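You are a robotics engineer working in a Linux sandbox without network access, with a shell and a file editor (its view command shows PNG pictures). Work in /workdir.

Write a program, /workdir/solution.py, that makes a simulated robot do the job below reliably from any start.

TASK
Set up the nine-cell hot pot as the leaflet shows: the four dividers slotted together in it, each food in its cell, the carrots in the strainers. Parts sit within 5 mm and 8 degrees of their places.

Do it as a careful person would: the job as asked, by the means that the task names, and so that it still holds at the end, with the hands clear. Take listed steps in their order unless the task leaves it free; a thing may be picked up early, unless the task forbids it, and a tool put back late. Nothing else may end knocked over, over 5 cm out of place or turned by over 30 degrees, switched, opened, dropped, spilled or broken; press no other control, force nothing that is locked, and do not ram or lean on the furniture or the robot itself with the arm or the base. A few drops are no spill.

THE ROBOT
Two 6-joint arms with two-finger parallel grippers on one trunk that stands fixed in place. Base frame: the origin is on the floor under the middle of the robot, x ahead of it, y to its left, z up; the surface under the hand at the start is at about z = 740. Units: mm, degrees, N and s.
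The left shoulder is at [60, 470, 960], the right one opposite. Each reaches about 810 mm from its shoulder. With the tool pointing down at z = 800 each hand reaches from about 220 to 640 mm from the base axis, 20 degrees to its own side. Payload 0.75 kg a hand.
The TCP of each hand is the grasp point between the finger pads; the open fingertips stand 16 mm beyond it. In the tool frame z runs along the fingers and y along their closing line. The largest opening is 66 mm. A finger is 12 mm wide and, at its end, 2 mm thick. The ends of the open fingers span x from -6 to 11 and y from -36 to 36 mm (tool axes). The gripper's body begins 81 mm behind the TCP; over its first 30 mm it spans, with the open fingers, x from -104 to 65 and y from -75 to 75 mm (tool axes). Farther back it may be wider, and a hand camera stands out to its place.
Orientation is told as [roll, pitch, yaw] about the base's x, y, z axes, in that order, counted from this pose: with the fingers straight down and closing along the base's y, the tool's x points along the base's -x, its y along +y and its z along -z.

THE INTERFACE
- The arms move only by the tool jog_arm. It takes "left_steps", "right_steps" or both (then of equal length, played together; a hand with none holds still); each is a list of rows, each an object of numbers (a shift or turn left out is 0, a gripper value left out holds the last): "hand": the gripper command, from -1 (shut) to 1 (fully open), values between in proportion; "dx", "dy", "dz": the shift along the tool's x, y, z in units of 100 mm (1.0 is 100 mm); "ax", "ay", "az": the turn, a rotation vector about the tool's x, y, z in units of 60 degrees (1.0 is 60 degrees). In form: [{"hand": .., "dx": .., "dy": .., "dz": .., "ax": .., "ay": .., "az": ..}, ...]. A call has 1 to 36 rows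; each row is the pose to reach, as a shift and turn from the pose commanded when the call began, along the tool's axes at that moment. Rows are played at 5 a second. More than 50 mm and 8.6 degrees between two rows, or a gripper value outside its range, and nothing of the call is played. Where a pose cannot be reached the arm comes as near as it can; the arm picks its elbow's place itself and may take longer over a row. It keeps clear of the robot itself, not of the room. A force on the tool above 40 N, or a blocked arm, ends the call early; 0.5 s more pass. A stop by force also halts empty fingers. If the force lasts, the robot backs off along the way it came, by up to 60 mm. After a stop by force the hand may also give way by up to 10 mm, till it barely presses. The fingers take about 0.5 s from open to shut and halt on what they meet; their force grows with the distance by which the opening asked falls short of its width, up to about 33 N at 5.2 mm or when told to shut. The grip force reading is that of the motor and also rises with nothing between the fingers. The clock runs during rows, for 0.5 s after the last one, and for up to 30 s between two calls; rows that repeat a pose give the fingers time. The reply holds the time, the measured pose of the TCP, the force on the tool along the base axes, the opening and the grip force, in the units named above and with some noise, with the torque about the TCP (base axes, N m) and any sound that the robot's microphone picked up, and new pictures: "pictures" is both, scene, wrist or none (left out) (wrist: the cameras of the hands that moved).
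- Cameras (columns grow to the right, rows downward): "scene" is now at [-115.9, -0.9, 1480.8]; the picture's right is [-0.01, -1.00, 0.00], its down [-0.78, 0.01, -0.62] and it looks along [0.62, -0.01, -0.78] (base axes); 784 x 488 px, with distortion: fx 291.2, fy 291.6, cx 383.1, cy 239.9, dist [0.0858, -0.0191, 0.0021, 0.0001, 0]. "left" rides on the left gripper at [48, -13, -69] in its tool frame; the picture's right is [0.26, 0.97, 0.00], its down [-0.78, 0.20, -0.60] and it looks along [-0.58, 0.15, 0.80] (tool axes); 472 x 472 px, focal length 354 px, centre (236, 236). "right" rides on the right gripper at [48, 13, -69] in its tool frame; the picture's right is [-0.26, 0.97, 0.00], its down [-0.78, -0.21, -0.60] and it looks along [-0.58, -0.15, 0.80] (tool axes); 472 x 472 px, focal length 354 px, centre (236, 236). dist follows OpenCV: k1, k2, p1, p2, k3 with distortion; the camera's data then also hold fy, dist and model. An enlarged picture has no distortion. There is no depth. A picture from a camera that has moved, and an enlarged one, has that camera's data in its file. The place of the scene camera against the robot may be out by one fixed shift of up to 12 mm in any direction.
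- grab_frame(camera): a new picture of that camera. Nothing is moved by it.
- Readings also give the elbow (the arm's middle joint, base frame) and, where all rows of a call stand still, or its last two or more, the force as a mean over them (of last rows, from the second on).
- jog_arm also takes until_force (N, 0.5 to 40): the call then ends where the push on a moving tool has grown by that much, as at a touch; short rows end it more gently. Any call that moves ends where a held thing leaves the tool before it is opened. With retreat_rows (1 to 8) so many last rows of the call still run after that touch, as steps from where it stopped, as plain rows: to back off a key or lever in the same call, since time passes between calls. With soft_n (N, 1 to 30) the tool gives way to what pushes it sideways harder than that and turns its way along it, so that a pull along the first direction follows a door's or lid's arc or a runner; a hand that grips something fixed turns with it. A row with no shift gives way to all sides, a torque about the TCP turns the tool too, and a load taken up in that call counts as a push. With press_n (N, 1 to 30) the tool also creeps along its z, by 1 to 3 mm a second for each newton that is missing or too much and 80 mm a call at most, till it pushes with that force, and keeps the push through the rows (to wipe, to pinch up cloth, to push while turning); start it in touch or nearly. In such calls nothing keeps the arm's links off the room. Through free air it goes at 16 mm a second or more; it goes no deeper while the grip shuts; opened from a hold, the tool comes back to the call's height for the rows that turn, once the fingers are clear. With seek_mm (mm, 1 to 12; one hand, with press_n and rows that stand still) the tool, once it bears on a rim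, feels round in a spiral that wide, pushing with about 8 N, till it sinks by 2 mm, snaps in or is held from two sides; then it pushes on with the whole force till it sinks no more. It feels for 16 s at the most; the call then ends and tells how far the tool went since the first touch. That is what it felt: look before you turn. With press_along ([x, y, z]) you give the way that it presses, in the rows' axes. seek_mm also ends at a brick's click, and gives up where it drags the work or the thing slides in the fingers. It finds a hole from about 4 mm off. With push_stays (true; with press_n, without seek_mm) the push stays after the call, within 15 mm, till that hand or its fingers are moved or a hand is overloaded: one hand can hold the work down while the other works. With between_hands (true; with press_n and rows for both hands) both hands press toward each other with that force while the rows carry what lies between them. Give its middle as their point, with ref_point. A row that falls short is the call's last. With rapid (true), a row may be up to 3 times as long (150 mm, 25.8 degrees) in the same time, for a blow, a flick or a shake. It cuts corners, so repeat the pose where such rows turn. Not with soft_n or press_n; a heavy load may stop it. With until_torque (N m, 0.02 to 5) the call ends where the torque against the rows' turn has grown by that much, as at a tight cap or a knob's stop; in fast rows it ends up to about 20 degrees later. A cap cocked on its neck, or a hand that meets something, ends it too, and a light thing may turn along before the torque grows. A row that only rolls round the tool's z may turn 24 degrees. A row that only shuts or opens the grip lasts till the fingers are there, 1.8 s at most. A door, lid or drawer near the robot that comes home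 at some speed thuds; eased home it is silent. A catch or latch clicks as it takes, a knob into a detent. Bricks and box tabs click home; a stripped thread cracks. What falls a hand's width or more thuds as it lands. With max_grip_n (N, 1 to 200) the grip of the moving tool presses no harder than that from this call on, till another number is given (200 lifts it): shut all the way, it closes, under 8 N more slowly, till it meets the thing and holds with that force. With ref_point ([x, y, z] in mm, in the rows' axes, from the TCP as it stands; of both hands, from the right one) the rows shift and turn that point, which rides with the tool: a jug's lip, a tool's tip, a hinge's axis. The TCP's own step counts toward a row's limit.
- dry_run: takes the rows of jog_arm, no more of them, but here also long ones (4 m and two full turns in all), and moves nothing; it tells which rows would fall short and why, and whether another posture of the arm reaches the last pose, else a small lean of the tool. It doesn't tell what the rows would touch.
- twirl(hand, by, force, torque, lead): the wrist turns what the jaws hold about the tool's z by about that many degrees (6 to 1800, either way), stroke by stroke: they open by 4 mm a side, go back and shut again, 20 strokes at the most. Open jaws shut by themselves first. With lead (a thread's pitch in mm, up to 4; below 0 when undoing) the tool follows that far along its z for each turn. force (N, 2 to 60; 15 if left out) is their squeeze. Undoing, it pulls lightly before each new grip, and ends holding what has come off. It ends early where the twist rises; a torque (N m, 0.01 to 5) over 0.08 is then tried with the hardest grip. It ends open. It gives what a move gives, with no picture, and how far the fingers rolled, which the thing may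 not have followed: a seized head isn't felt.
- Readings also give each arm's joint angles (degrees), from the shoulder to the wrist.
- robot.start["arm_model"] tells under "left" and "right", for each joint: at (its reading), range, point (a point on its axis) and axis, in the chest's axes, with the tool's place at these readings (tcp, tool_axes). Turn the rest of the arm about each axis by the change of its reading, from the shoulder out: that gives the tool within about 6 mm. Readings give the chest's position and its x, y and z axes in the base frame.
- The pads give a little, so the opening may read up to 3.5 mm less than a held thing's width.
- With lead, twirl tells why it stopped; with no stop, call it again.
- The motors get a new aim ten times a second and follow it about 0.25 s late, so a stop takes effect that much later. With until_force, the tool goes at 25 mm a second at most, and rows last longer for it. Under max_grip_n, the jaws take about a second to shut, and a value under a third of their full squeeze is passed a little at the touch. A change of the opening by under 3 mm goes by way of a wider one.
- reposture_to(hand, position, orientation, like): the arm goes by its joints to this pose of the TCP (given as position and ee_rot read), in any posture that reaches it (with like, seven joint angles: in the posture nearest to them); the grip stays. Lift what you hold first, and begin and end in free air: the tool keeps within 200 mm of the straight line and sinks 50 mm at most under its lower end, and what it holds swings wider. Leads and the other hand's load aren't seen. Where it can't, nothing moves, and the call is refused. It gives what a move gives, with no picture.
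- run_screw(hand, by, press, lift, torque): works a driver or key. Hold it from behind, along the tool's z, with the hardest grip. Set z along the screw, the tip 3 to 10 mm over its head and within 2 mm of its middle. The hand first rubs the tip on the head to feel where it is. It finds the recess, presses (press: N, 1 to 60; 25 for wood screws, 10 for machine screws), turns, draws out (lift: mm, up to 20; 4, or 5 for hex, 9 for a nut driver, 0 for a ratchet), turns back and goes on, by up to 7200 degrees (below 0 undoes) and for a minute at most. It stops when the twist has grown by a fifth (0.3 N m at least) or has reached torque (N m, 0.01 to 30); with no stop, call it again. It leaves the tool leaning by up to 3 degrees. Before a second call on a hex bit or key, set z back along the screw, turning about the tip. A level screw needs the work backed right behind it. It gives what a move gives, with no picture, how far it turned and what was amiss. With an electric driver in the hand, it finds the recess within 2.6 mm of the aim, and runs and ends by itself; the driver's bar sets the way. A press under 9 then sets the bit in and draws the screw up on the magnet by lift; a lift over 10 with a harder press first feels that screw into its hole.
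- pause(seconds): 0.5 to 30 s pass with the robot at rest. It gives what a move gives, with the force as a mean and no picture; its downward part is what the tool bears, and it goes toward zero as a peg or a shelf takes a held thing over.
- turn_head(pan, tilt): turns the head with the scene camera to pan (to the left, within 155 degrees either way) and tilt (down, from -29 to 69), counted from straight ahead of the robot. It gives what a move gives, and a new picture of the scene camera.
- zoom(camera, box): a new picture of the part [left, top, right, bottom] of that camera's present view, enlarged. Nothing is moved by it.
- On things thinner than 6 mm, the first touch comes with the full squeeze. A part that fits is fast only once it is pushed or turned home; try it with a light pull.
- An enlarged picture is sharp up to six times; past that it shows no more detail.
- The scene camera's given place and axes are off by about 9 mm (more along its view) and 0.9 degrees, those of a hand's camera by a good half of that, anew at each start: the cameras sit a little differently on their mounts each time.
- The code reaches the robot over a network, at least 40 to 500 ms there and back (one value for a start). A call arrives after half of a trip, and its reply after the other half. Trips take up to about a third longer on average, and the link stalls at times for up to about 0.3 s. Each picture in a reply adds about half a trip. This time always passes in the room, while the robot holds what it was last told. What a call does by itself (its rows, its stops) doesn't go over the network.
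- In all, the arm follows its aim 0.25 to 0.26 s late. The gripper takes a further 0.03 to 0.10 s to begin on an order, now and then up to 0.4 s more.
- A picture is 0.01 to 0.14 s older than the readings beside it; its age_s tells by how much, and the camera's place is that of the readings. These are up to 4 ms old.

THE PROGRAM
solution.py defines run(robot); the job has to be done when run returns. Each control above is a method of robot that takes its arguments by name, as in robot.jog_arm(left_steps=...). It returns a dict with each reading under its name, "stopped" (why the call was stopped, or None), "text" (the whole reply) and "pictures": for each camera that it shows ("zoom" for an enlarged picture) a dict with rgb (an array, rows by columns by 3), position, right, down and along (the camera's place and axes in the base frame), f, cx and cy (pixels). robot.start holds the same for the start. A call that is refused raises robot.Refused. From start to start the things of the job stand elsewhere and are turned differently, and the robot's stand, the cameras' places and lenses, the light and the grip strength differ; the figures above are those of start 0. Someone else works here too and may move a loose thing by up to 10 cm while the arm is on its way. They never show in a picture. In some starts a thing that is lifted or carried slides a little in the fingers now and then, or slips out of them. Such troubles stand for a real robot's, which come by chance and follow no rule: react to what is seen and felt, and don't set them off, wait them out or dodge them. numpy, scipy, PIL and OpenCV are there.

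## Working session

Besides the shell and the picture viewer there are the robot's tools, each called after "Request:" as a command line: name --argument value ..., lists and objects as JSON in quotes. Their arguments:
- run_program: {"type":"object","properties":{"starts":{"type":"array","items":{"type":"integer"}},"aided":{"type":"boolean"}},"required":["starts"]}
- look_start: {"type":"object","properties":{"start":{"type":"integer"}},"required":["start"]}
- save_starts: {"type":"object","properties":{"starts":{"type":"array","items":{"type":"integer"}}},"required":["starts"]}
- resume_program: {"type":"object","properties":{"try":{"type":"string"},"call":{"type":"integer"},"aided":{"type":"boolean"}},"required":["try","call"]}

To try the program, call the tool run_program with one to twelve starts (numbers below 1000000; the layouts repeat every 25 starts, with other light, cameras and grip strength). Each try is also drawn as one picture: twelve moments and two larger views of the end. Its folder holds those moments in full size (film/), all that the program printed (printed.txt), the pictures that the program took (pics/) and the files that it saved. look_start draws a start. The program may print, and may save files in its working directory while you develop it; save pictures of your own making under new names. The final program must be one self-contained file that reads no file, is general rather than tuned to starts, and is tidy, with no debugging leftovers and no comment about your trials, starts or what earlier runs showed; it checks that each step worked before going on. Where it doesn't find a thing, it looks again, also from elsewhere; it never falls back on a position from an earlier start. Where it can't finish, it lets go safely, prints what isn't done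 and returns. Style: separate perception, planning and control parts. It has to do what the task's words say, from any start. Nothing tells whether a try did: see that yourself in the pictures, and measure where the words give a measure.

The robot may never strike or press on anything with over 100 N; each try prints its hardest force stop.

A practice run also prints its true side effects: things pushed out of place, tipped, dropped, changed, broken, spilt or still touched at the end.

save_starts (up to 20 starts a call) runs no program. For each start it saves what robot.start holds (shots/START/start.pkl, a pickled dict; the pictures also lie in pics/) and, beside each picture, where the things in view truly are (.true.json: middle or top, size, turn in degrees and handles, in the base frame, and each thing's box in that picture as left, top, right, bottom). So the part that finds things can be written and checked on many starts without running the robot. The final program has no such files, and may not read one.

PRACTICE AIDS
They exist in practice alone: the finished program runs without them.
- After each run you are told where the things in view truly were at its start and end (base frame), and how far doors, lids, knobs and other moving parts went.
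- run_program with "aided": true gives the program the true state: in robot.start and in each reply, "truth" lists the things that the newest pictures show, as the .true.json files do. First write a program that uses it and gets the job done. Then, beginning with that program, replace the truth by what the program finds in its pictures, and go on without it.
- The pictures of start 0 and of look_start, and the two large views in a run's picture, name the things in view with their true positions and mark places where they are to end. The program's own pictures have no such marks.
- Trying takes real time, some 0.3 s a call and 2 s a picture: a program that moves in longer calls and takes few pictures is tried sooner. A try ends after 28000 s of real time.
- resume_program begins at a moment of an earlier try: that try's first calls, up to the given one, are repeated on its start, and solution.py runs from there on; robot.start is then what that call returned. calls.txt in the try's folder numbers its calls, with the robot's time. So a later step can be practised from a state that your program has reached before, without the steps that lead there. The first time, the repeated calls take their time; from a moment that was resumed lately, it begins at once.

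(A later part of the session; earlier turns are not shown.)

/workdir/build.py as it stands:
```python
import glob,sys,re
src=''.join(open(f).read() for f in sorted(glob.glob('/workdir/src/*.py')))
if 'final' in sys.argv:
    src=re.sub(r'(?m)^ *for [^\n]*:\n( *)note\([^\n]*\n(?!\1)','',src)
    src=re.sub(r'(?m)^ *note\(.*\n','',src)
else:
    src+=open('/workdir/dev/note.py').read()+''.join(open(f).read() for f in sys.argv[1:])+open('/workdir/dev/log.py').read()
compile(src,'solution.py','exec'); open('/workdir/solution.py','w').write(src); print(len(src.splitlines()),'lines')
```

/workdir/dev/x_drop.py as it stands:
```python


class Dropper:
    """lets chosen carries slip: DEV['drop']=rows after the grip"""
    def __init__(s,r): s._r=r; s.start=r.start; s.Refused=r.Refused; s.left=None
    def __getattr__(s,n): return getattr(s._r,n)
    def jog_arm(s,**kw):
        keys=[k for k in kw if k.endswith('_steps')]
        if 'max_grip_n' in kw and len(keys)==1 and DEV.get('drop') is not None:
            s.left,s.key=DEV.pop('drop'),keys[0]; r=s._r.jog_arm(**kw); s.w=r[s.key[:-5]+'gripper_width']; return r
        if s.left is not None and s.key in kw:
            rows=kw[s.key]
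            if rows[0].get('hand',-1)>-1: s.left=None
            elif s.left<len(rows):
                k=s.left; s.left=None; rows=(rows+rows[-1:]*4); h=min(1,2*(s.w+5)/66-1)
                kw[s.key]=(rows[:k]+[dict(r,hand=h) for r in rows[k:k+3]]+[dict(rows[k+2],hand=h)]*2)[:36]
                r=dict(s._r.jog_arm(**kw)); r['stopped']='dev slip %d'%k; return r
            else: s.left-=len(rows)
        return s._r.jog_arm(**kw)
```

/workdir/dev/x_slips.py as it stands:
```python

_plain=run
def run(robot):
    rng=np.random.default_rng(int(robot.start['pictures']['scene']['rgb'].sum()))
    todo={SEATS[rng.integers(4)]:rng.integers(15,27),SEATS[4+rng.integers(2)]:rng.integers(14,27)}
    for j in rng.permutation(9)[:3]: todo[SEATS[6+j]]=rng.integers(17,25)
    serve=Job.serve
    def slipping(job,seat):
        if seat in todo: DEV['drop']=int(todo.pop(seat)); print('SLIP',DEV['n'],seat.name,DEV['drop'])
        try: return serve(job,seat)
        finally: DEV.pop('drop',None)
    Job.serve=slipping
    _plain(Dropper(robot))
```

```bash
cd /workdir; cat src/p_job.py src/n_handling.py
```

```text
# ======================================================================================
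# The job
# ======================================================================================

MOVES_PER_SEAT, MOVES_PER_PART, MAX_FETCHES, MAX_SEARCHES, MAX_TROUBLES = 8, 10, 6, 4, 30
MISFIT_TO_MEND = 0.75


class Job:
    def __init__(self, robot):
        self.link = Link(robot)
        self.arms = [Arm(self.link, "left"), Arm(self.link, "right")]
        self.world = World([seat.kind for seat in SEATS])
        self.sight = Sight(self.link, self.arms, self.world)
        self.hands = Hands(self.link, self.arms, self.world, self.sight)
        self.tries = collections.Counter()
        self.home = self.workplace = None
        self.prepared = self.calibrated = self.pot_is_away = False

    def may_try(self, what, limit):
        self.tries[what] += 1
        return self.tries[what] <= limit

    def prepare(self):
        for arm in self.arms:
            arm.anchor()
        for arm in self.arms:
            self.hands.find_camera(arm)
        self.sight.aim_head()
        self.prepared = True

    def survey(self):
        self.hands.withdraw()
        missing = self.sight.survey(SEATS)
        note("missing", [thing.kind for thing in missing + self.world.lost()])
        note("world", self.world)
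        for vessel in missing:
            if vessel is self.world.pot or vessel.pose is None:
                self.sight.aim_head()
                raise Trouble(f"the {vessel.kind} is not to be seen")

    def calibrate(self):
        """Each hand looks at what stands on its side and at the pot, to learn where it truly is."""
        world, hands = self.world, self.hands
        for arm, vessel, yaws in zip(self.arms, (world.rack, world.tray), ((40, -20, -70), (-30, 40))):
            views = hands.look_around(arm, vessel.position, yaws, 910)
            if not self.sight.calibrate(arm, hands.look_around(arm, world.pot.position, (0,), 900) + views):
                raise Trouble(f"the pot or the {vessel.kind} is not where it was")
            if vessel is world.rack:
                self.sight.sort_dividers(views)
        self.calibrated = True

    def slide(self, wanted):
        goal, holds = plan_slide(self.world, self.arms, wanted)
        if goal is not None and not self.pot_is_at(goal):
            self.hands.slide_pot(goal, holds)
            self.survey()
            if not self.pot_is_at(goal):
                raise Trouble("the pot has not come along")

    def pot_is_at(self, place):
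        return place is not None and np.abs(self.world.pot.corners(place) - self.world.pot.corners()).max() < 20

    def fetch_pot(self):
        """Draws the pot near, so that the hands reach into all of its cells from above."""
        pot = self.world.pot
        self.home = pot.pose if self.home is None else self.home
        self.pot_is_away = True
        self.slide(WORKPLACE)
        for arm in self.arms[::-1]:
            for view in self.hands.look_around(arm, pot.position, (-45, 0, 45), 890):
                self.sight.register(arm, view)
        self.workplace = pot.pose

    def return_pot(self):
        """Slides the pot back; what could not be done by now is given up."""
        self.tries.update(dict.fromkeys(self.due_seats(), MOVES_PER_SEAT))
        self.slide(self.home)
        self.pot_is_away = False

    def due_seats(self):
        allowed = MISFIT_TO_MEND if self.pot_is_away else 1
        return [seat for seat in SEATS if self.tries[seat] < MOVES_PER_SEAT and seat.is_due(self.world, allowed)]

    def free_hand(self, arm):
        """Deals with a part that is held after a trouble or a rescue: to its seat, else aside, else into the other hand."""
        if self.may_try("held", 4):
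            due = self.due_seats()
            goal = plan_put(self.world, arm, [seat for seat in due if seat.kind == due[0].kind])
            if goal is not None:
                return self.hands.put(arm, goal)
            if move := plan_handover(arm, self.hands.other(arm)):
                note("handover", arm.held.kind, move.cost, move.grasp.tool, move.goal)
                return self.hands.hand_over(arm, move.grasp, move.goal)
        self.hands.set_aside(arm)
        self.survey()

    def make(self, move, purpose):
        """Makes a planned move, if there is one, and tells whether there was."""
        note("move" if move else "no move", getattr(purpose, "name", "rescue " + purpose.kind), *([move.arm.side, move.cost, move.thing.kind, move.thing.pose, move.grasp.tool, move.grasp.width, move.goal] if move else []))
        if move is None:
            return False
        self.tries[purpose] += 1
        self.tries["held"] = 0
        if move.is_nudge:
            self.hands.nudge(move.arm, move.thing, move.grasp, move.goal)
        else:
            self.hands.pick(move.arm, move.thing, move.grasp)
            if move.goal is not None:
                self.hands.put(move.arm, move.goal)
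        note("misfit", *([purpose.name, purpose.misfit(self.world)] if purpose in SEATS else []))
        return True

    def serve(self, seat):
        return self.make(plan_move(self.world, self.arms, seat), seat)

    def rescue(self, part):
        return self.tries[part] < MOVES_PER_PART and self.make(plan_rescue(self.world, self.arms, part), part)

    def step(self):
        """Does the next thing for the pot's contents; tells whether there was one."""
        holder = next((arm for arm in self.arms if arm.held), None)
        fallen = [part for part in self.world.lost() if part.has_fallen]
        due = self.due_seats()
        if not self.calibrated:
            self.calibrate()
        elif holder:
            self.free_hand(holder)
        elif fallen:
            self.hands.search(fallen, SEATS)
        elif any(self.rescue(part) for part in strays(self.world)):
            pass
        elif self.world.lost() and self.may_try("search", MAX_SEARCHES):
            self.survey()
            self.hands.search(self.world.lost(), SEATS)
        elif due and not self.pot_is_at(self.workplace) and self.may_try("fetch", MAX_FETCHES):
            self.fetch_pot()
        elif not any(self.serve(seat) for seat in due):
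            if not due or self.pot_is_at(WORKPLACE) or not self.may_try("fetch", MAX_FETCHES):
                return False
            self.fetch_pot()
        return True

    def work(self):
        """Goes on from whatever state things are in, until a fresh look shows nothing more to do."""
        if not self.prepared:
            self.prepare()
        self.survey()
        while True:
            if self.step():
                while self.step():
                    pass
                self.survey()
            elif self.pot_is_away:
                self.return_pot()
            else:
                return self.hands.withdraw()

    def give_up(self):
        """Sets down what is still held, and takes the hands out of the way."""
        for arm in self.arms:
            with contextlib.suppress(Trouble):
                if arm.held:
                    self.hands.set_aside(arm)
        with contextlib.suppress(Trouble):
            self.hands.withdraw()

    def undone(self):
        if self.world.pot.pose is None:
            return ["everything, as the pot was not found"]
        return [seat.name for seat in SEATS if seat.misfit(self.world) > 1] + ["putting the pot back"] * self.pot_is_away


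def run(robot):
    job = Job(robot)
    for _ in range(MAX_TROUBLES):
        try:
            job.work()
            break
        except (Trouble, ValueError, cv2.error) as trouble:
            print(f"Looking again, as {trouble}.")
            note("TROUBLE", trouble)
    else:
        job.give_up()
    undone = job.undone()
    print("Not done: " + "; ".join(undone) + "." if undone else "The hot pot is set up.")


# ======================================================================================
# Control: picking up, setting down and sliding, each checked as it goes
# ======================================================================================

FULL_GRIP = 200
GRIP_FORCES = {"tofu": 8, "soup": 15, "carrot": 15, "corn": 15, "mushroom": 12}
SEARCH_SPOTS = [np.array([x, y, TABLE]) for y in (-260, -1, 260) for x in (400, 660)]
NUDGE_DEPTH = 3.0
OVERRUN = 70.0  # about how far a hand travels on after it has lost its part


class Hands:
    def __init__(self, link, arms, world, sight):
        self.link, self.arms, self.world, self.sight = link, arms, world, sight

    def other(self, arm):
        return self.arms[1 - self.arms.index(arm)]

    def travel(self, arm, goal, opening=None):
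        arm.go(route(self.world, arm, goal, opening or 0), 20 if arm.held else 28, opening)

    def rise(self, arm, height):
        arm.go([shifted(arm.pose, Z * height)], 8, free=False)

    def park(self, arm):
        if gap(arm.pose, arm.rest)[0] > 40:
            self.travel(arm, arm.rest)
        if not arm.command_known:
            arm.anchor()

    def stand_by(self, arm, thing):
        """The free hand watches while a divider is set in, and keeps out of the way otherwise."""
        goal = watchpoint(arm, self.world.pot)
        if thing.kind not in DIVIDERS or not arm.reaches(goal):
            self.park(arm)
        elif gap(arm.pose, goal)[0] > 20:
            self.travel(arm, goal, MAX_OPENING)

    def find_camera(self, arm):
        inward = -np.sign(arm.chain.shoulder[1])
        for shift in ((0, 0, 0), (60, 120 * inward, -20), (0, 220 * inward, -20)):
            self.travel(arm, shifted(arm.rest, shift), MAX_OPENING)
            if self.sight.find_camera(arm):
                return self.park(arm)
        raise Trouble(f"the {arm.side} camera does not show its fingers")

    def look_around(self, arm, spot, yaws, height):
        """A hand's pictures of a spot on the table from several sides."""
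        self.park(self.other(arm))
        views = []
        for yaw in yaws:
            goal = viewpoint(arm, np.r_[spot[:2], TABLE + 30], yaw * DEG, height)
            if goal is not None:
                self.travel(arm, goal, MAX_OPENING)
                views.append(self.sight.hand_view(arm))
        return views

    def search(self, parts, seats):
        """Looks for lost parts with the hands' cameras: where they were last seen, then all over the table."""
        for spot in [part.last_seen for part in parts if part.last_seen is not None] + SEARCH_SPOTS:
            if any(part.pose is None for part in parts):
                arm = min(self.arms, key=lambda arm: np.linalg.norm(spot - arm.chain.shoulder))
                views = self.look_around(arm, spot, (-70, 0, 70), 930)
                self.park(arm)
                self.sight.search_closely(seats, spot, arm, views)
        for part in parts:
            part.has_fallen = False

    def check_pot(self):
        if not self.sight.confirm_vessel(self.world.pot, 2.5):
            raise Trouble("the pot is not where it was")

    def check_grip(self, arm, kind, width):
        note("grip", kind, arm.opening, self.link.readings[arm.side + "_grasp_force"])
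        if not arm.grips(width):
            raise Trouble(f"the {kind} is not in the fingers")

    def look_at(self, arm, thing):
        if thing is self.world.pot:
            self.check_pot()
            self.sight.bearings(arm)
            return
        view, trusted = self.sight.bearings(arm, [thing])
        if not self.sight.confirm(thing, view, 2 if trusted else 5):
            raise Trouble(f"the {thing.kind} is not where it was")

    def hover(self, arm, thing, grasp):
        """Brings the open fingers over a thing and has a close look at it; returns the tool's pose for the grasp."""
        self.travel(arm, stand_off(thing.pose @ grasp.tool), grasp.opening)
        for _ in range(3):
            self.look_at(arm, thing)
            goal = thing.pose @ grasp.tool
            if gap(arm.pose, stand_off(goal))[0] < 7:
                break
            arm.go([stand_off(goal)], 8)
        return goal

    def reach_around(self, arm, thing, grasp):
        goal = self.hover(arm, thing, grasp)
        arm.go([arm.between(goal, stand_off(goal), 0.6), goal], 6, free=False)
        arm.settle(goal, 2, 2, 2)
        if gap(arm.pose, goal)[0] > 5:
            raise Trouble(f"the fingers do not get around the {thing.kind}")

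    def shut_on(self, arm, thing, grasp):
        if grasp.press:
            arm.go([backed(arm.pose, -grasp.press)], 3, free=False)
        command = arm.command if grasp.press else arm.relaxed()
        self.link.play({arm: [command] * 6}, 0, max_grip_n=GRIP_FORCES.get(thing.kind, FULL_GRIP))
        self.check_grip(arm, thing.kind, grasp.width)

    def pick(self, arm, thing, grasp):
        thing.misses += 1
        self.park(self.other(arm))
        self.reach_around(arm, thing, grasp)
        self.shut_on(arm, thing, grasp)
        arm.take(thing, grasp)
        self.rise(arm, 40)
        self.check_grip(arm, thing.kind, grasp.width)
        thing.misses = 0

    def hand_over(self, giver, grasp, place):
        """Passes a part from one hand to the other in free air. Whatever happens, the empty hand backs away."""
        taker, thing = self.other(giver), giver.held
        self.park(taker)
        self.travel(giver, giver.holding_at(place))
        self.travel(taker, backed(place @ grasp.tool, OFFER_DISTANCES[0]), grasp.opening)
        try:
            for distance in OFFER_DISTANCES[1:]:
                taker.go([backed(giver.held_pose @ grasp.tool, distance)], 10)
                if not self.sight.confirm_offered(giver, taker) or gap(giver.held_pose, place)[1] > 20 * DEG:
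                    raise Trouble(f"the {thing.kind} is not held out as planned")
            taker.go([backed(giver.held_pose @ grasp.tool, distance) for distance in (25, 0)], 5, free=False)
            self.shut_on(taker, thing, grasp)
            giver.give_up()
            taker.take(thing, grasp)
        finally:
            empty = self.other(thing.holder)
            empty.set_fingers(empty.opening + 2 * FINGER_GAP, 4)
            empty.go([backed(empty.pose, OFFER_DISTANCES[0])], 10)
            self.park(empty)

    def look_at_held(self, arm):
        """Measures how the part sits in the fingers."""
        thing = arm.held
        self.check_grip(arm, thing.kind, arm.width)
        if thing.kind in DIVIDERS:
            views = [self.sight.view_of(np.r_[thing.corners(arm.held_pose), self.world.pot.corners()])]
            view, trusted = self.sight.bearings(self.other(arm))
            views += [view] * trusted
        else:
            views = [self.sight.bearings(arm)[0]]
        if not self.sight.confirm_held(arm, views):
            raise Trouble(f"the {thing.kind} does not show in the fingers")

    def lower(self, arm, goal):
        """Lets the held part down step by step, and stops if it catches on something."""
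        way = arm.pose[2, 3] - goal[2, 3]
        for height in np.linspace(way, 0, int(way / 32) + 2)[1:]:
            arm.go([shifted(goal, Z * height)], 5, free=False)
            if arm.pose[2, 3] - goal[2, 3] > height + 7:
                raise Trouble(f"the {arm.held.kind} does not go down")
        arm.settle(goal, 3 if arm.held.kind in DIVIDERS else 1.3, 8, 4)

    def let_go(self, arm):
        arm.set_fingers(arm.width + 2 * RELEASE_GAP + 8 * (arm.held.kind not in FOOD_SIZES), 4)
        arm.give_up()
        self.rise(arm, 50)

    def put(self, arm, goal):
        """Sets the held part down at a goal; a goal in the pot follows the pot."""
        thing, pot = arm.held, self.world.pot
        in_pot = inverse(pot.pose) @ goal if pot.covers(goal[:3, 3], POT_WALL) else None
        self.stand_by(self.other(arm), thing)
        self.travel(arm, arm.holding_at(approach(self.world, thing, goal).look))
        for _ in range(3):
            if in_pot is not None:
                self.check_pot()
                goal = pot.pose @ in_pot
            self.look_at_held(arm)
            goal = best_goal(self.world, arm, [goal])
            if goal is None:
                raise Trouble(f"the {thing.kind} cannot be set down as it is held")
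            look, line_up, entry = approach(self.world, thing, goal)
            distance, angle = gap(arm.held_pose, look)
            if distance < 7 and angle < 3 * DEG:
                break
            self.travel(arm, arm.holding_at(look))
        drop = release_height(arm.holding_at(goal), arm.width, self.world.standing())
        note("put", thing.kind, "drop", drop)
        arm.go([arm.holding_at(shifted(line_up, Z * 6)), arm.holding_at(line_up)], 4)
        arm.settle(arm.holding_at(line_up), *((1.3, 2.5) if thing.kind in DIVIDERS else (3, 5)))
        if entry:
            arm.go([arm.holding_at(place) for place in entry], 3, free=False)
        self.lower(arm, arm.holding_at(shifted(goal, Z * drop)))
        self.let_go(arm)
        self.check_result(arm, thing, goal)

    def check_result(self, arm, thing, goal):
        thing.pose = goal
        arm.set_fingers(MAX_OPENING, 2)
        if not self.sight.confirm(thing, self.sight.bearings(arm, [thing])[0], 3):
            raise Trouble(f"the {thing.kind} does not stand where it was left")

    def set_aside(self, arm):
        """Sets the held part down by feel alone: on a spare place, else anyhow on the table, else where it was."""
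        thing = arm.held
        goal = next(goal for goal in (plan_put(self.world, arm), plan_lay_down(self.world, arm), thing.pose) if goal is not None)
        self.park(self.other(arm))
        self.travel(arm, arm.holding_at(approach(self.world, arm.held, goal).look))
        with contextlib.suppress(Trouble):
            self.lower(arm, arm.holding_at(goal))
        self.let_go(arm)
        thing.lose(fallen=True)

    def nudge(self, arm, thing, touch, goal):
        """Draws a food a few millimetres, with the fingertips pressed lightly on its top."""
        thing.misses += 1
        self.park(self.other(arm))
        start = self.hover(arm, thing, touch._replace(opening=24))
        arm.go([shifted(start, Z * 30)], 8, touch.opening)
        arm.go([shifted(start, -Z * NUDGE_DEPTH)], 4, free=False)
        end = at_height(goal @ inverse(thing.pose) @ arm.pose, start[2, 3] - NUDGE_DEPTH)
        arm.drag(end)
        self.rise(arm, 55)
        self.check_result(arm, thing, goal)
        thing.misses = 0

    def slide_pot(self, goal, holds):
        """Slides the pot over the table, with one of its walls pinched in each hand."""
        pot = self.world.pot
        for arm in self.arms:
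            self.park(arm)
        for arm, grasp in zip(self.arms, holds):
            self.reach_around(arm, pot, grasp)
        self.link.play({arm: [arm.relaxed()] * 4 for arm in self.arms}, 0, max_grip_n=FULL_GRIP)
        for arm, grasp in zip(self.arms, holds):
            self.check_grip(arm, "pot", grasp.width)
        places = [slid(pot.pose, goal, share) for share in eased(int(gap(pot.pose, goal)[0] / 8) + 5)]
        grips = {arm: inverse(pot.pose) @ arm.pose for arm in self.arms}
        self.link.play({arm: arm.commands([arm.calibration.reading_for(place @ grip) for place in places])
                        for arm, grip in grips.items()})
        for arm in self.arms:
            note("slid", arm.side, arm.opening, arm.pose @ inverse(grips[arm]), goal)
        self.link.play({arm: [arm.relaxed()] * 2 for arm in self.arms})
        self.world.move(pot, at_height(slid(*(arm.pose @ inverse(grip) for arm, grip in grips.items()), 0.5), TABLE))
        self.link.play({arm: [arm.relaxed()] * 3 for arm in self.arms}, holds[0].width + 10)
        for arm in self.arms:
            self.rise(arm, 50)
            self.park(arm)

    def withdraw(self):
        """After a trouble: frees the fingers of anything but a part that is still held, and parks the arms."""
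        for part in self.world.standing():
            if part.misses > 1:
                part.lose(fallen=True)
        for arm in self.arms:
            if arm.held and not arm.grips(arm.width):
                thing, way_back = arm.held, arm.held.position - arm.held_pose[:3, 3]
                arm.give_up()
                thing.pose = shifted(thing.pose, unit(way_back) * min(np.linalg.norm(way_back), OVERRUN))
                thing.lose(fallen=True)
            if not arm.held and arm.squeezes:
                arm.set_fingers(min(arm.opening + 7, MAX_OPENING))
        for arm in self.arms:
            self.park(arm)
```

```bash
cd /workdir; python build.py dev/x_drop.py dev/x_slips.py; cp -r src /tmp/src_032; cat src/k_plan.py
```

```text
2726 lines


# ======================================================================================
# Planning: the leaflet's layout
# ======================================================================================


class Seat:
    """Where a part belongs, in cells from the pot's middle: ahead, and to the left."""

    def __init__(self, kind, ahead, left, yaw=0):
        self.kind, self.name = kind, f"the {kind} at cell ({ahead:+g}, {left:+g})"
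        height = POT_FLOOR + DIVIDER_HEIGHT / 2 * (kind in DIVIDERS) + CUP_FLOOR * (kind == "carrot")
        self.in_pot = flat_pose(ahead * CELL, left * CELL, height, yaw * DEG)

    def place(self, world):
        return world.pot.pose @ self.in_pot

    def occupant(self, world):
        room = (CELL - FOOD_SIZES[self.kind][0]) / 2 + 2 if self.kind in FOOD_SIZES else 14
        to_seat = inverse(self.place(world))
        return next((thing for thing in world.standing() if thing.kind == self.kind and not thing.is_tipped
                     and np.abs(carry(to_seat, thing.position)).max() < room), None)

    def misfit(self, world):
        """How far its part is off, as a share of what the task allows."""
        thing = self.occupant(world)
        if thing is None:
            return np.inf
        distance, angle = min((gap(thing.pose, place) for place in alike(self.kind, self.place(world))), key=lambda g: g[1])
        return max(distance / 5, (tilt_of(thing.pose) if self.kind in ROUND_FOODS else angle) / (8 * DEG))

    def builds_on(self, other):
        """Dividers go in one after the other and before all else, and a strainer before its carrot."""
        same_cell = np.allclose(self.in_pot[:2, 3], other.in_pot[:2, 3])
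        return SEATS.index(other) < SEATS.index(self) and (other.kind in DIVIDERS or same_cell)

    def is_blocked(self, world):
        """Whether a stray part is in the way: in its cell, or for a divider anywhere in the pot."""
        middle, half = (world.pot.pose, POT_WALL) if self.kind in DIVIDERS else (self.place(world), 0.6 * CELL)
        return any(np.abs(carry(inverse(middle), part.middle)[:2]).max() < half for part in strays(world))

    def is_due(self, world, allowed):
        """Whether its part is to be brought or set right now."""
        if self.kind in DIVIDERS and self.occupant(world) and any(other.occupant(world) for other in SEATS if other.builds_on(self)):
            return False
        return (self.misfit(world) > allowed and not self.is_blocked(world)
                and all(other.occupant(world) for other in SEATS if self.builds_on(other)))


SEATS = [Seat("lower divider", 0.5, 0, 90), Seat("lower divider", -0.5, 0, 90),
         Seat("upper divider", 0, -0.5), Seat("upper divider", 0, 0.5),
         Seat("strainer", 0, 1, 90), Seat("strainer", 0, -1, -90),
         Seat("tofu", 1, 0), Seat("tofu", -1, 0), Seat("corn", 1, 1), Seat("corn", -1, -1),
         Seat("soup", 0, 0), Seat("carrot", 0, 1), Seat("carrot", 0, -1),
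         Seat("mushroom", -1, 1), Seat("mushroom", 1, -1)]


def alike(kind, place):
    """The poses in which a part looks the same as in this one."""
    count = 1 if kind == "strainer" else 2 if kind in DIVIDERS else 4
    return [place @ flat_pose(0, 0, 0, 2 * np.pi * k / count) for k in range(count)]


def strays(world):
    """The parts that lie tipped, on top of something, or in the pot but in no seat; the highest first."""
    loose = [part for part in world.standing([seat.occupant(world) for seat in SEATS]) if part in world.parts]
    return sorted((part for part in loose if world.pot.covers(part.middle, POT_WALL) or not world.stands(part)),
                  key=lambda part: -part.middle[2])


# ======================================================================================
# Planning: keeping clear
# ======================================================================================

TRUNK_FRONT, TRUNK_TOP = 195.0, 838.0


class Prism(typing.NamedTuple):
    """An upright block with rounded corners in a part's frame; hollow if it has a wall."""
    half: tuple
    top: float
    corner: float = 0.0
    at: tuple = (0.0, 0.0)
    wall: float = np.inf

    def distance(self, points):
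        """Seen from above."""
        beyond = np.abs(points[:, :2] - self.at) - self.half + self.corner
        outside = np.hypot(*np.maximum(beyond, 0).T) + np.minimum(beyond.max(axis=1), 0) - self.corner
        return np.maximum(outside, -outside - self.wall)


PRISMS = {
    "pot": [Prism((119, 119), POT_RIM, 13, wall=4.8), Prism((119, 119), POT_FLOOR, 13),
            *(Prism((39, 12), 59, at=(0, y)) for y in (-131, 131)),
            *(Prism((6, 4), 55, at=(x, y)) for x in (-CELL / 2, CELL / 2) for y in (-110, 110))],
    "tray": [Prism((TRAY_HALF,) * 2, TRAY_RIM, 13, wall=4), Prism((TRAY_HALF,) * 2, TRAY_FLOOR, 13)],
    "rack": [Prism(tuple(RACK_HALF), 29)],
    "strainer": [Prism((CUP_RADIUS,) * 2, CUP_HEIGHT + 1.5, CUP_RADIUS, wall=7), Prism((6, 7), 100, 2, (STRAINER_GRIP[0], 0))],
    **{kind: [Prism((DIVIDER_LENGTH / 2, 1), DIVIDER_HEIGHT / 2)] for kind in DIVIDERS},
    **{kind: [Prism((width / 2,) * 2, height, width / 2 if kind in ROUND_FOODS else 2)]
       for kind, (width, height) in FOOD_SIZES.items()}}


def skin(corners, spacing):
    """Points on the faces of a piece that is given by its 2 x 2 x 2 corners."""
    counts = [int(np.linalg.norm(np.diff(corners, axis=k), axis=-1).max() / spacing) + 2 for k in range(3)]
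    grid = np.einsum("ai,bj,ck,ijkx->abcx", *(np.linspace((1, 0), (0, 1), count) for count in counts), corners)
    outside = np.ones(counts, bool)
    outside[1:-1, 1:-1, 1:-1] = False
    return grid[outside]


@functools.cache
def hand_points(opening):
    return np.concatenate([skin(piece, 2.5 if piece[..., 2].max() > 0 else 9) for piece in hand_pieces(opening)])


@functools.cache
def part_points(kind):
    if SHAPES[kind].bodies:
        return np.concatenate(SHAPES[kind].bodies)
    return skin(Thing(kind).corners(np.eye(4)).reshape(2, 2, 2, 3), 5)


def prisms_of(thing):
    """A frame, and the prisms in it that hold a thing."""
    if not thing.is_tipped:
        return thing.pose, PRISMS[thing.kind]
    points = carry(thing.pose, part_points(thing.kind))
    middle, size, degrees = cv2.minAreaRect(points[:, :2].astype(np.float32))
    return flat_pose(*middle, 0, degrees * DEG), [Prism(np.divide(size, 2), points[:, 2].max())]


def rise_needed(points, things, margin):
    """How far the points must rise to be above all that is under them or beside them within the margin."""
    rise = np.max(np.where(points[:, 0] < TRUNK_FRONT, TRUNK_TOP, TABLE) - points[:, 2])
    blocks = [prisms_of(thing) for thing in things]
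    points = points[points[:, 2] + rise < max(frame[2, 3] + prism.top + 5 for frame, prisms in blocks for prism in prisms)]
    for frame, prisms in blocks:
        local = carry(inverse(frame), points)
        for prism in prisms:
            low = local[local[:, 2] < prism.top - rise]
            rise = np.max(prism.top - low[prism.distance(low) < margin, 2], initial=rise)
    return rise


def route(world, arm, goal, opening, clearance=14.0):
    """Stations that take a hand and what it holds up, over everything, and down to the goal."""
    start = arm.pose
    points = hand_points(round(max(opening, arm.opening)))[::3]
    if arm.held:
        points = np.r_[points, carry(arm.grip, part_points(arm.held.kind))]
    low = min(start[2, 3], goal[2, 3])
    count = int(gap(start, goal)[0] / 15 + 2 * gap(start, arm.between(start, goal, 0.5))[1] / (8 * DEG)) + 2
    swept = [carry(at_height(arm.between(start, goal, share), low), points) for share in np.linspace(0, 1, count)]
    level = low + rise_needed(np.concatenate(swept), world.standing(), clearance) + clearance
    return [at_height(end, max(level, end[2, 3])) for end in (start, goal)] + [goal]


def viewpoint(arm, point, yaw, height):
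    """A pose at that height from which the hand's camera looks at the point, leaning no more than it must."""
    outward = unit((point - arm.chain.shoulder) * (1, 1, 0))
    for lean in np.arange(0, 45, 5) * DEG:
        tool = tool_pose((0, 0, height), np.arctan2(outward[1], outward[0]) + yaw, outward * np.tan(lean) - Z)
        eye, along = (tool @ arm.mount)[:3, 3], (tool @ arm.mount)[:3, 2]
        tool = shifted(tool, (point - eye - along * min((point[2] - eye[2]) / along[2], 300)) * (1, 1, 0))
        if arm.reaches(tool) and tool[0, 3] > TRUNK_FRONT + 30:
            return tool
    return None


def watchpoint(arm, pot):
    """A pose beside the pot from which one hand's camera sees what the other hand holds over it."""
    side = np.sign(arm.chain.shoulder[1])
    return pot.pose @ tool_pose((0, side * 235, 175), -side * 90 * DEG, (0, -side * 0.6, -1))


# ======================================================================================
# Planning: grasps and moves
# ======================================================================================

FINGER_GAP, RELEASE_GAP, NUDGE_OPENING, STAND_OFF = 8.0, 1.5, 8.0, 45.0
DIVIDER_ENTRY = ((-2, 81, 3.5), (-2, 71, 3.5), (-2, 62, 3.5), (2, 58, 3.5), (2, 49, 3.5), (0, 41, 0))


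class Grasp(typing.NamedTuple):
    """The tool's pose in the frame of the thing, the thing's width there, and the fingers' opening as they come.

    With press, the hand aims that much farther before it shuts, to get its fingertips down on the floor.
    """
    tool: np.ndarray
    width: float
    opening: float
    cost: float
    press: float = 0.0


class Approach(typing.NamedTuple):
    """Poses of a part over its goal: where it is looked at, where it is lined up, and on its way in."""
    look: np.ndarray
    line_up: np.ndarray
    entry: list


class Move(typing.NamedTuple):
    cost: float
    arm: object
    thing: Thing
    grasp: Grasp
    goal: np.ndarray = None

    @property
    def is_nudge(self):
        return self.grasp.width == 0


def best_first(options):
    return sorted(options, key=lambda option: option.cost)


def pinches(point, depth, widths, leans, cost=0.0):
    """Grasps with the fingertips depth beyond a point; widths maps yaw to width. They lean about the closing line."""
    def tool(yaw, lean):
        return tool_pose(point, yaw * DEG) @ pose(rotation=turn(Y * lean * DEG)) @ pose(Z * depth - FINGER_TIP)

    return best_first(Grasp(tool(yaw, lean), width, max(width + 2 * FINGER_GAP, 24), cost + (lean / 12) ** 2)
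                      for yaw, width in widths.items() for lean in leans)


@functools.cache
def grasps(kind):
    if kind in DIVIDERS:
        return pinches(Z * (DIVIDER_HEIGHT / 2 - 9), 9, {0: 2, 180: 2}, range(-40, 41, 5))
    if kind == "strainer":
        return pinches(STRAINER_GRIP + Z * 2, 10, {0: 14, 90: 12, 180: 14, 270: 12}, range(-70, 71, 5))
    width, height = FOOD_SIZES[kind]
    yaws = range(0, 360, 45 if kind in ROUND_FOODS else 90)
    level = 9 if kind == "mushroom" else max(height - 14, 11.5)
    return pinches(Z * level, 4, dict.fromkeys(yaws, width), range(-35, 36, 5))


@functools.cache
def far_grasps(kind):
    """For a strainer at the end of the arm's reach: the fingertips just get hold of its grip, askew if need be."""
    widths = dict.fromkeys(range(0, 360, 10) if kind == "strainer" else (), 15)
    return pinches(STRAINER_GRIP + Z * 5, 4, widths, range(-70, -44, 2), 12)


def stand_off(tool):
    """Where the hand has a look before it goes there: above, or behind if its camera hangs low."""
    return shifted(tool, STAND_OFF * (unit(Z - tool[2, 1] * tool[:3, 1]) if tool[2, 0] > 0 else -tool[:3, 2]))


def backed(tool, distance):
    return tool @ pose(-Z * distance)


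def can_work_at(arm, tool):
    return arm.reaches(tool, 3) and arm.reaches(shifted(tool, Z * 90), 3)


def can_take(arm, grasp, place, things):
    tool = place @ grasp.tool
    return (can_work_at(arm, tool) and arm.reaches(stand_off(tool), 3)
            and rise_needed(carry(tool, hand_points(grasp.opening)), things, 3) < -1.5)


def release_height(tool, width, things, margin=1):
    """How far short of its place a thing must be let go, for the fingers to have room."""
    return max(0.0, rise_needed(carry(tool, hand_points(width + 2 * RELEASE_GAP)), things, margin) + 0.5)


def approach(world, thing, goal):
    """How a part comes to its goal. A divider has little room in the pot: one end dips in and goes to its wall first."""
    if thing.kind in DIVIDERS and world.pot.covers(goal[:3, 3], POT_WALL):
        look, line_up, *entry = (goal @ pose((along, 0, height), turn(Y * tilt * DEG)) for along, height, tilt in DIVIDER_ENTRY)
        return Approach(look, line_up, entry)
    strainers = [other for other in world.standing() if other.kind == "strainer"]
    rise = max(rise_needed(carry(goal, part_points(thing.kind)), world.standing(strainers), 25), 10)
    off_handle = sum(-10 * other.pose[:3, 0] for other in strainers if other.covers(goal[:3, 3], 15))
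    return Approach(shifted(goal, Z * (rise + 14) + off_handle), shifted(goal, Z * (rise + 4)), [])


def placings(arms, thing, holds, goals, things):
    """The ways to set the thing down at one of the goals with one of the grasps, best first."""
    moves = []
    for arm, goal, grasp in itertools.product(arms, goals, holds):
        tool = goal @ grasp.tool
        if can_work_at(arm, tool):
            drop = release_height(tool, grasp.width, things)
            if drop < (40 if thing.kind in FOOD_SIZES else 1):
                cost = grasp.cost + arm.strain(tool) + (drop + release_height(tool, grasp.width, things, 4)) / 2
                moves.append(Move(cost, arm, thing, grasp, goal))
    return best_first(moves)


def feasible(moves, things):
    """The moves whose grasp can be had where their thing stands, best first; with a narrower opening if need be."""
    moves = [move._replace(cost=move.cost + move.arm.strain(move.thing.pose @ move.grasp.tool)) for move in moves]
    moves = [move._replace(cost=move.cost + less / 2, grasp=move.grasp._replace(opening=move.grasp.opening - less))
             for move in moves for less in (0, 4, 8) if move.grasp.opening - less >= move.grasp.width + FINGER_GAP]
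    return (move for move in best_first(moves) if can_take(move.arm, move.grasp, move.thing.pose, things))


def takings(arms, thing, holds, things):
    """The ways to get at the thing where it stands, best first."""
    return feasible((Move(grasp.cost, arm, thing, grasp) for arm in arms for grasp in holds), things)


def direct_move(candidates, ways, things):
    """The best of the ways to set a part down for which one of the candidates can be taken, from any side that looks alike."""
    moves = [Move(way.cost + 3 * (k > 0 and thing.kind in FOOD_SIZES), way.arm, thing,
                  way.grasp._replace(tool=own @ way.grasp.tool), way.goal @ inverse(own))
             for thing in candidates for way in ways for k, own in enumerate(alike(thing.kind, np.eye(4)))]
    return next(feasible(moves, things), None)


def free_spots(world, thing):
    """Places on the bare table, in the scene camera's view, where a part can be set down for a while."""
    things = world.standing([thing])
    disc = np.concatenate([circle(radius, TABLE + 1, 16) for radius in (15, 35)])
    return [(x, y) for x in range(275, 640, 40) for y in range(-320, 380, 40)
            if rise_needed(disc + (x, y, 0), things, 25) < 0]


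def detour(world, arms, thing, ways):
    """The first of two moves, for a part that has to be set down and taken anew on its way."""
    things = world.standing([thing])
    takes = itertools.islice(takings(arms, thing, grasps(thing.kind) + far_grasps(thing.kind), world.standing()), 3)
    options = []
    for (x, y), take, yaw in itertools.product(free_spots(world, thing), takes, range(0, 360, 30)):
        spot = flat_pose(x, y, TABLE, yaw_of(thing.pose) + yaw * DEG)
        if take.arm.chain.reaches(spot @ take.grasp.tool, 20):
            length = np.linalg.norm(spot[:3, 3] - thing.position) + gap(spot, ways[0].goal)[0]
            cost = take.cost + take.arm.strain(spot @ take.grasp.tool) + length / 200 + gap(spot, thing.pose)[1]
            options += [(take._replace(cost=cost + way.cost + way.arm.strain(spot @ way.grasp.tool), goal=spot), way)
                        for way in ways[:6] if way.arm.chain.slack(spot @ way.grasp.tool) > 20]
    for move, way in sorted(options, key=lambda option: option[0].cost):
        if all(can_take(step.arm, step.grasp, move.goal, things) for step in (move, way)):
            return move
    return None


def plan_move(world, arms, seat):
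    """The next move toward a part sitting well in the seat, or None if there is none."""
    if seat.kind in FOOD_SIZES and seat.occupant(world):
        return plan_nudge(world, arms, seat.occupant(world), seat.place(world)[:3, 3])
    seated = [other.occupant(world) for other in SEATS]
    candidates = [thing for thing in world.standing(seated + strays(world)) if thing.kind == seat.kind]
    candidates = [seat.occupant(world)] if seat.occupant(world) else candidates
    if not candidates:
        return None
    ways = placings(arms, candidates[0], grasps(seat.kind), [seat.place(world)], world.standing([seat.occupant(world)]))
    moves = [direct_move(candidates, ways, world.standing())]
    if ways and not any(moves) and seat.kind not in DIVIDERS:
        moves = [detour(world, arms, thing, [way for way in ways if way.arm is arm])
                 for thing in candidates for arm in {way.arm.side: way.arm for way in ways}.values()]
    return min(filter(None, moves), key=lambda move: move.cost, default=None)


def plan_nudge(world, arms, thing, spot):
    """A way to draw a food to a spot in the pot with the fingertips on its top, as the fingers have no room beside it."""
    place = flat_pose(*spot[:2], thing.position[2], yaw_of(thing.pose if thing.kind in ROUND_FOODS else world.pot.pose))
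    goal = min(alike(thing.kind, place), key=lambda turned: gap(turned, thing.pose)[1])
    top, things = FOOD_SIZES[thing.kind][1], world.standing([thing])
    for point in [Z * top, *circle(5, top, 8)]:
        touches = pinches(point, 0, dict.fromkeys(range(0, 360, 15), 0), range(-20, 21, 5))
        for move in takings(arms, thing, [touch._replace(opening=NUDGE_OPENING) for touch in touches], things):
            if release_height(goal @ move.grasp.tool, NUDGE_OPENING, things) == 0:
                return move._replace(goal=goal)
    return None


def best_goal(world, arm, places):
    """The easiest of these places for the part as the hand holds it, turned as suits the hand; None if none will do."""
    thing = arm.held
    turns = (0, 15, 30, 45, 60, 75) if thing.kind in ROUND_FOODS and len(places) == 1 else (0,)
    goals = [goal @ flat_pose(0, 0, 0, yaw * DEG) for place in places for goal in alike(thing.kind, place) for yaw in turns]
    ways = placings([arm], thing, [Grasp(inverse(arm.grip), arm.width, arm.width, 0)], goals, world.standing())
    return min(ways, key=lambda way: way.cost + np.dot(gap(way.goal, arm.held_pose), (0.005, 8))).goal if ways else None


def plan_put(world, arm, seats=()):
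    """Where a part that is already in the hand goes: to one of the seats if it can, else out of the way."""
    thing = arm.held
    for seat in seats:
        if seat.kind == thing.kind and not seat.occupant(world):
            if (goal := best_goal(world, arm, [seat.place(world)])) is not None:
                return goal
    if thing.kind in DIVIDERS:
        spare = [slot for slot in rack_slots(world.rack.pose) if not world.is_taken(slot, thing.kind)]
    else:
        spare = [flat_pose(x, y, TABLE, yaw_of(arm.held_pose) + yaw * DEG) for x, y in free_spots(world, thing) for yaw in (-40, 0, 40)]
    return best_goal(world, arm, spare)


# ======================================================================================
# Planning: parts that have fallen
# ======================================================================================

MEETING_POINT = np.array([430.0, 0.0, 980.0])
OFFER_DISTANCES = (130.0, 60.0, 35.0)


def pinch_lines(kind):
    """(point, axis, width, depths, cost): the lines in a part along which it can be pinched, from any side.

    Depths tell how far the fingertips may go beyond the point, the safest first.
    """
    diameters = circle(1, 0, 24)[:12]
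    if kind in DIVIDERS:
        offsets = (0, 20, -20, 55, -55, 75, -75, 95, -95)
        return ([((x, 0, z), Y, 2, (9, 2), abs(x) / 5) for x in offsets for z in (18, -18)]
                + [((x, 0, 0), Z, DIVIDER_HEIGHT, (7, -2), 5 + abs(x) / 5) for x in offsets])
    if kind == "strainer":
        return ([(Z * CUP_HEIGHT / 2, axis, 2 * CUP_RADIUS, (8,), 4) for axis in diameters]
                + [(STRAINER_GRIP, X, 12, (8, 2), 0), (STRAINER_GRIP, Y, 14, (8, 2), 0)])
    width, height = FOOD_SIZES[kind]
    middle = Z * (8 if kind == "mushroom" else height / 2)
    return [(middle, axis, size, (7, 3, -3, -8, -13), 0)
            for axis, size in [(Z, height)] + [(axis, width) for axis in diameters[::1 if kind in ROUND_FOODS else 6]]]


def stray_grasps(thing):
    """The grasps from about above for a part that lies any way up."""
    down, body, found = -thing.pose[2, :3], part_points(thing.kind), []
    for (point, axis, width, depths, cost), side in itertools.product(pinch_lines(thing.kind), (1, -1)):
        along = unit(down - (down @ axis) * axis)
        for lean in np.arange(-50, 51, 10) * DEG:
            frame = pose(point, np.c_[np.cross(side * axis, along), side * axis, along] @ turn(Y * lean))
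            slant = np.arccos(np.clip(frame[:3, 2] @ down, -1, 1)) / DEG
            past_handle = width == 2 * CUP_RADIUS and frame[2, 2] < -0.35
            for rank, depth in enumerate(depths if slant < 55 and not past_handle else ()):
                flat = width == DIVIDER_HEIGHT and depth < 0
                if flat or depth - np.min((body - point) @ frame[:3, 2]) > 6:
                    found.append(Grasp(frame @ pose(Z * depth - FINGER_TIP), width, np.clip(width + 2 * FINGER_GAP, 24, MAX_OPENING),
                                       cost + 3 * rank + (slant / (5 if flat else 15)) ** 2, 8 * flat))
    return found


def roomy_spot(world, thing):
    """The spot near a food in the pot at which the fingers have most room beside it; None if they have none."""
    things = world.standing([thing])
    width, height = FOOD_SIZES[thing.kind]
    yaws = range(0, 180, 45 if thing.kind in ROUND_FOODS else 90)
    hands = [carry(grasp.tool, hand_points(width + FINGER_GAP)) for grasp in pinches(Z * height, 9, dict.fromkeys(yaws, width), (0,))]
    here = flat_pose(*thing.position, yaw_of(world.pot.pose))
    steps = sorted(itertools.product(range(-36, 37, 3), range(-36, 37, 3), (0,)), key=np.linalg.norm)
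    places = [here @ pose(step) for step in steps
              if all(rise_needed(carry(here, part_points(thing.kind) + share * np.array(step)), things, 0) < 1 for share in (1, 0.5))]
    for margin, place in itertools.product((7, 5, 3.5), places):
        if any(rise_needed(carry(place, hand), things, margin) < -1.5 for hand in hands):
            return place[:3, 3]
    return None


def plan_rescue(world, arms, thing):
    """The next move toward getting hold of a stray part: taking it, nudging it, or taking out a divider beside it."""
    if move := next(takings(arms, thing, stray_grasps(thing), world.standing([thing])), None):
        return move
    if thing.kind not in FOOD_SIZES or not world.pot.covers(thing.middle, POT_WALL):
        return None
    if not thing.is_tipped and (spot := roomy_spot(world, thing)) is not None:
        return plan_nudge(world, arms, thing, spot)
    for seat in SEATS:
        divider = seat.occupant(world)
        if seat.kind == "upper divider" and divider and divider.covers(thing.middle, (DIVIDER_LENGTH, CELL)):
            return next(takings(arms, divider, grasps(divider.kind), world.standing()), None)
    return None


def offered_grasps(giver):
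    """The grasps with which the other hand can take a held part and set it down upright, best first."""
    kind = giver.held.kind
    fingers = KDTree(carry(inverse(giver.grip), np.r_[hand_points(giver.width), hand_points(giver.width + FINGER_GAP)]))
    frames = [pose(X * x) for x in (0, 20, -20, 55, -55)] if kind in DIVIDERS else either_way_up(kind, np.eye(4))
    found = []
    for frame, grasp in itertools.product(frames, [grasp for grasp in grasps(kind) if grasp.cost < 5]):
        tool, opening = frame @ grasp.tool, min(grasp.opening + FINGER_GAP, MAX_OPENING)
        hand = np.r_[hand_points(grasp.width), hand_points(opening)][::3]
        room = min(fingers.query(carry(backed(tool, back), hand), distance_upper_bound=30)[0].min() for back in (0, 15, 30))
        if room > 6:
            found.append(Grasp(tool, grasp.width, opening, grasp.cost + abs(frame[0, 3]) * (kind in DIVIDERS) / 10 + 100 / min(room, 30)))
    return best_first(found)


def plan_handover(giver, taker):
    """Where one hand holds out its part, and how the other takes it; each arm keeps to its own side."""
    across, moves = unit(taker.chain.shoulder - giver.chain.shoulder), []
    for grasp, spin, tilt in itertools.product(offered_grasps(giver)[:12], range(0, 360, 15), (0, 15, -15)):
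        facing = swing(unit(inverse(giver.grip)[:3, 2] - grasp.tool[:3, 2]), across)
        place = pose(MEETING_POINT, turn(X * tilt * DEG) @ turn(Y * spin * DEG) @ facing) @ pose(-grasp.tool[:3, 3])
        tools = {giver: giver.holding_at(place), taker: place @ grasp.tool}
        if all(arm.reaches(backed(tool, back)) for arm, tool in tools.items() for back in (0, OFFER_DISTANCES[0])):
            bends = sum(arm.strain(tool) + (arm.chain.joints(tool)[3] / (50 * DEG)) ** 2 for arm, tool in tools.items())
            moves.append(Move(grasp.cost + bends, taker, giver.held, grasp, place))
    return min(moves, key=lambda move: move.cost, default=None)


def plan_lay_down(world, arm):
    """A free place on the table for a held part, whichever way up the hand holds it."""
    body = part_points(arm.held.kind)
    places = [tool_pose((x, y, 0), yaw * DEG) @ arm.grip for x, y in free_spots(world, arm.held) for yaw in range(-90, 91, 45)]
    places = [shifted(place, Z * (TABLE + 8 - carry(place, body)[:, 2].min())) for place in places]
    return min((place for place in places
                if can_work_at(arm, arm.holding_at(place)) and rise_needed(carry(place, body), world.standing(), 25) < 0),
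               key=lambda place: arm.strain(arm.holding_at(place)), default=None)


# ======================================================================================
# Planning: sliding the pot
# ======================================================================================

WORKPLACE = flat_pose(328, -5, TABLE)
POT_OUTLINE = np.concatenate([edge_shape(points).ends[:, 0] for points in (rounded_square(119, 13, 1), rectangle(39, 143, 48))])


def slid(a, b, share):
    return flat_pose(*(a + (b - a) * share)[:3, 3], yaw_of(a) + wrap(yaw_of(b) - yaw_of(a)) * share)


def pot_grasp(arm, places, things):
    """A pinch of the wall on the arm's own side that serves at all these places of the pot."""
    point = np.array([-74, np.sign(arm.chain.shoulder[1]) * POT_WALL, POT_RIM - 10])
    for grasp in pinches(point, 10, {0: 3}, range(-45, 46, 5)):
        if all(can_take(arm, grasp, place, things) for place in places):
            return grasp
    return None


def plan_slide(world, arms, wanted):
    """The place nearest to the wanted one to which the pot slides freely, and each arm's grasp for that."""
    pot = world.pot
    things = world.standing(world.with_contents(pot))
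    options = itertools.product(range(-60, 101, 20), range(-100, 101, 5), (14, 9, 5, 2))
    for x, y, margin in sorted(options, key=lambda o: np.hypot(o[0], o[1]) + 300 / o[2]):
        goal = shifted(wanted, (x, y, 0))
        swept = np.concatenate([carry(slid(pot.pose, goal, share), POT_OUTLINE) for share in np.linspace(0.1, 1, 28)])
        if goal[0, 3] >= WORKPLACE[0, 3] and rise_needed(swept, things, margin) < 0:
            holds = [pot_grasp(arm, (pot.pose, goal), things) for arm in arms]
            if all(holds):
                return goal, holds
    return None, None
```

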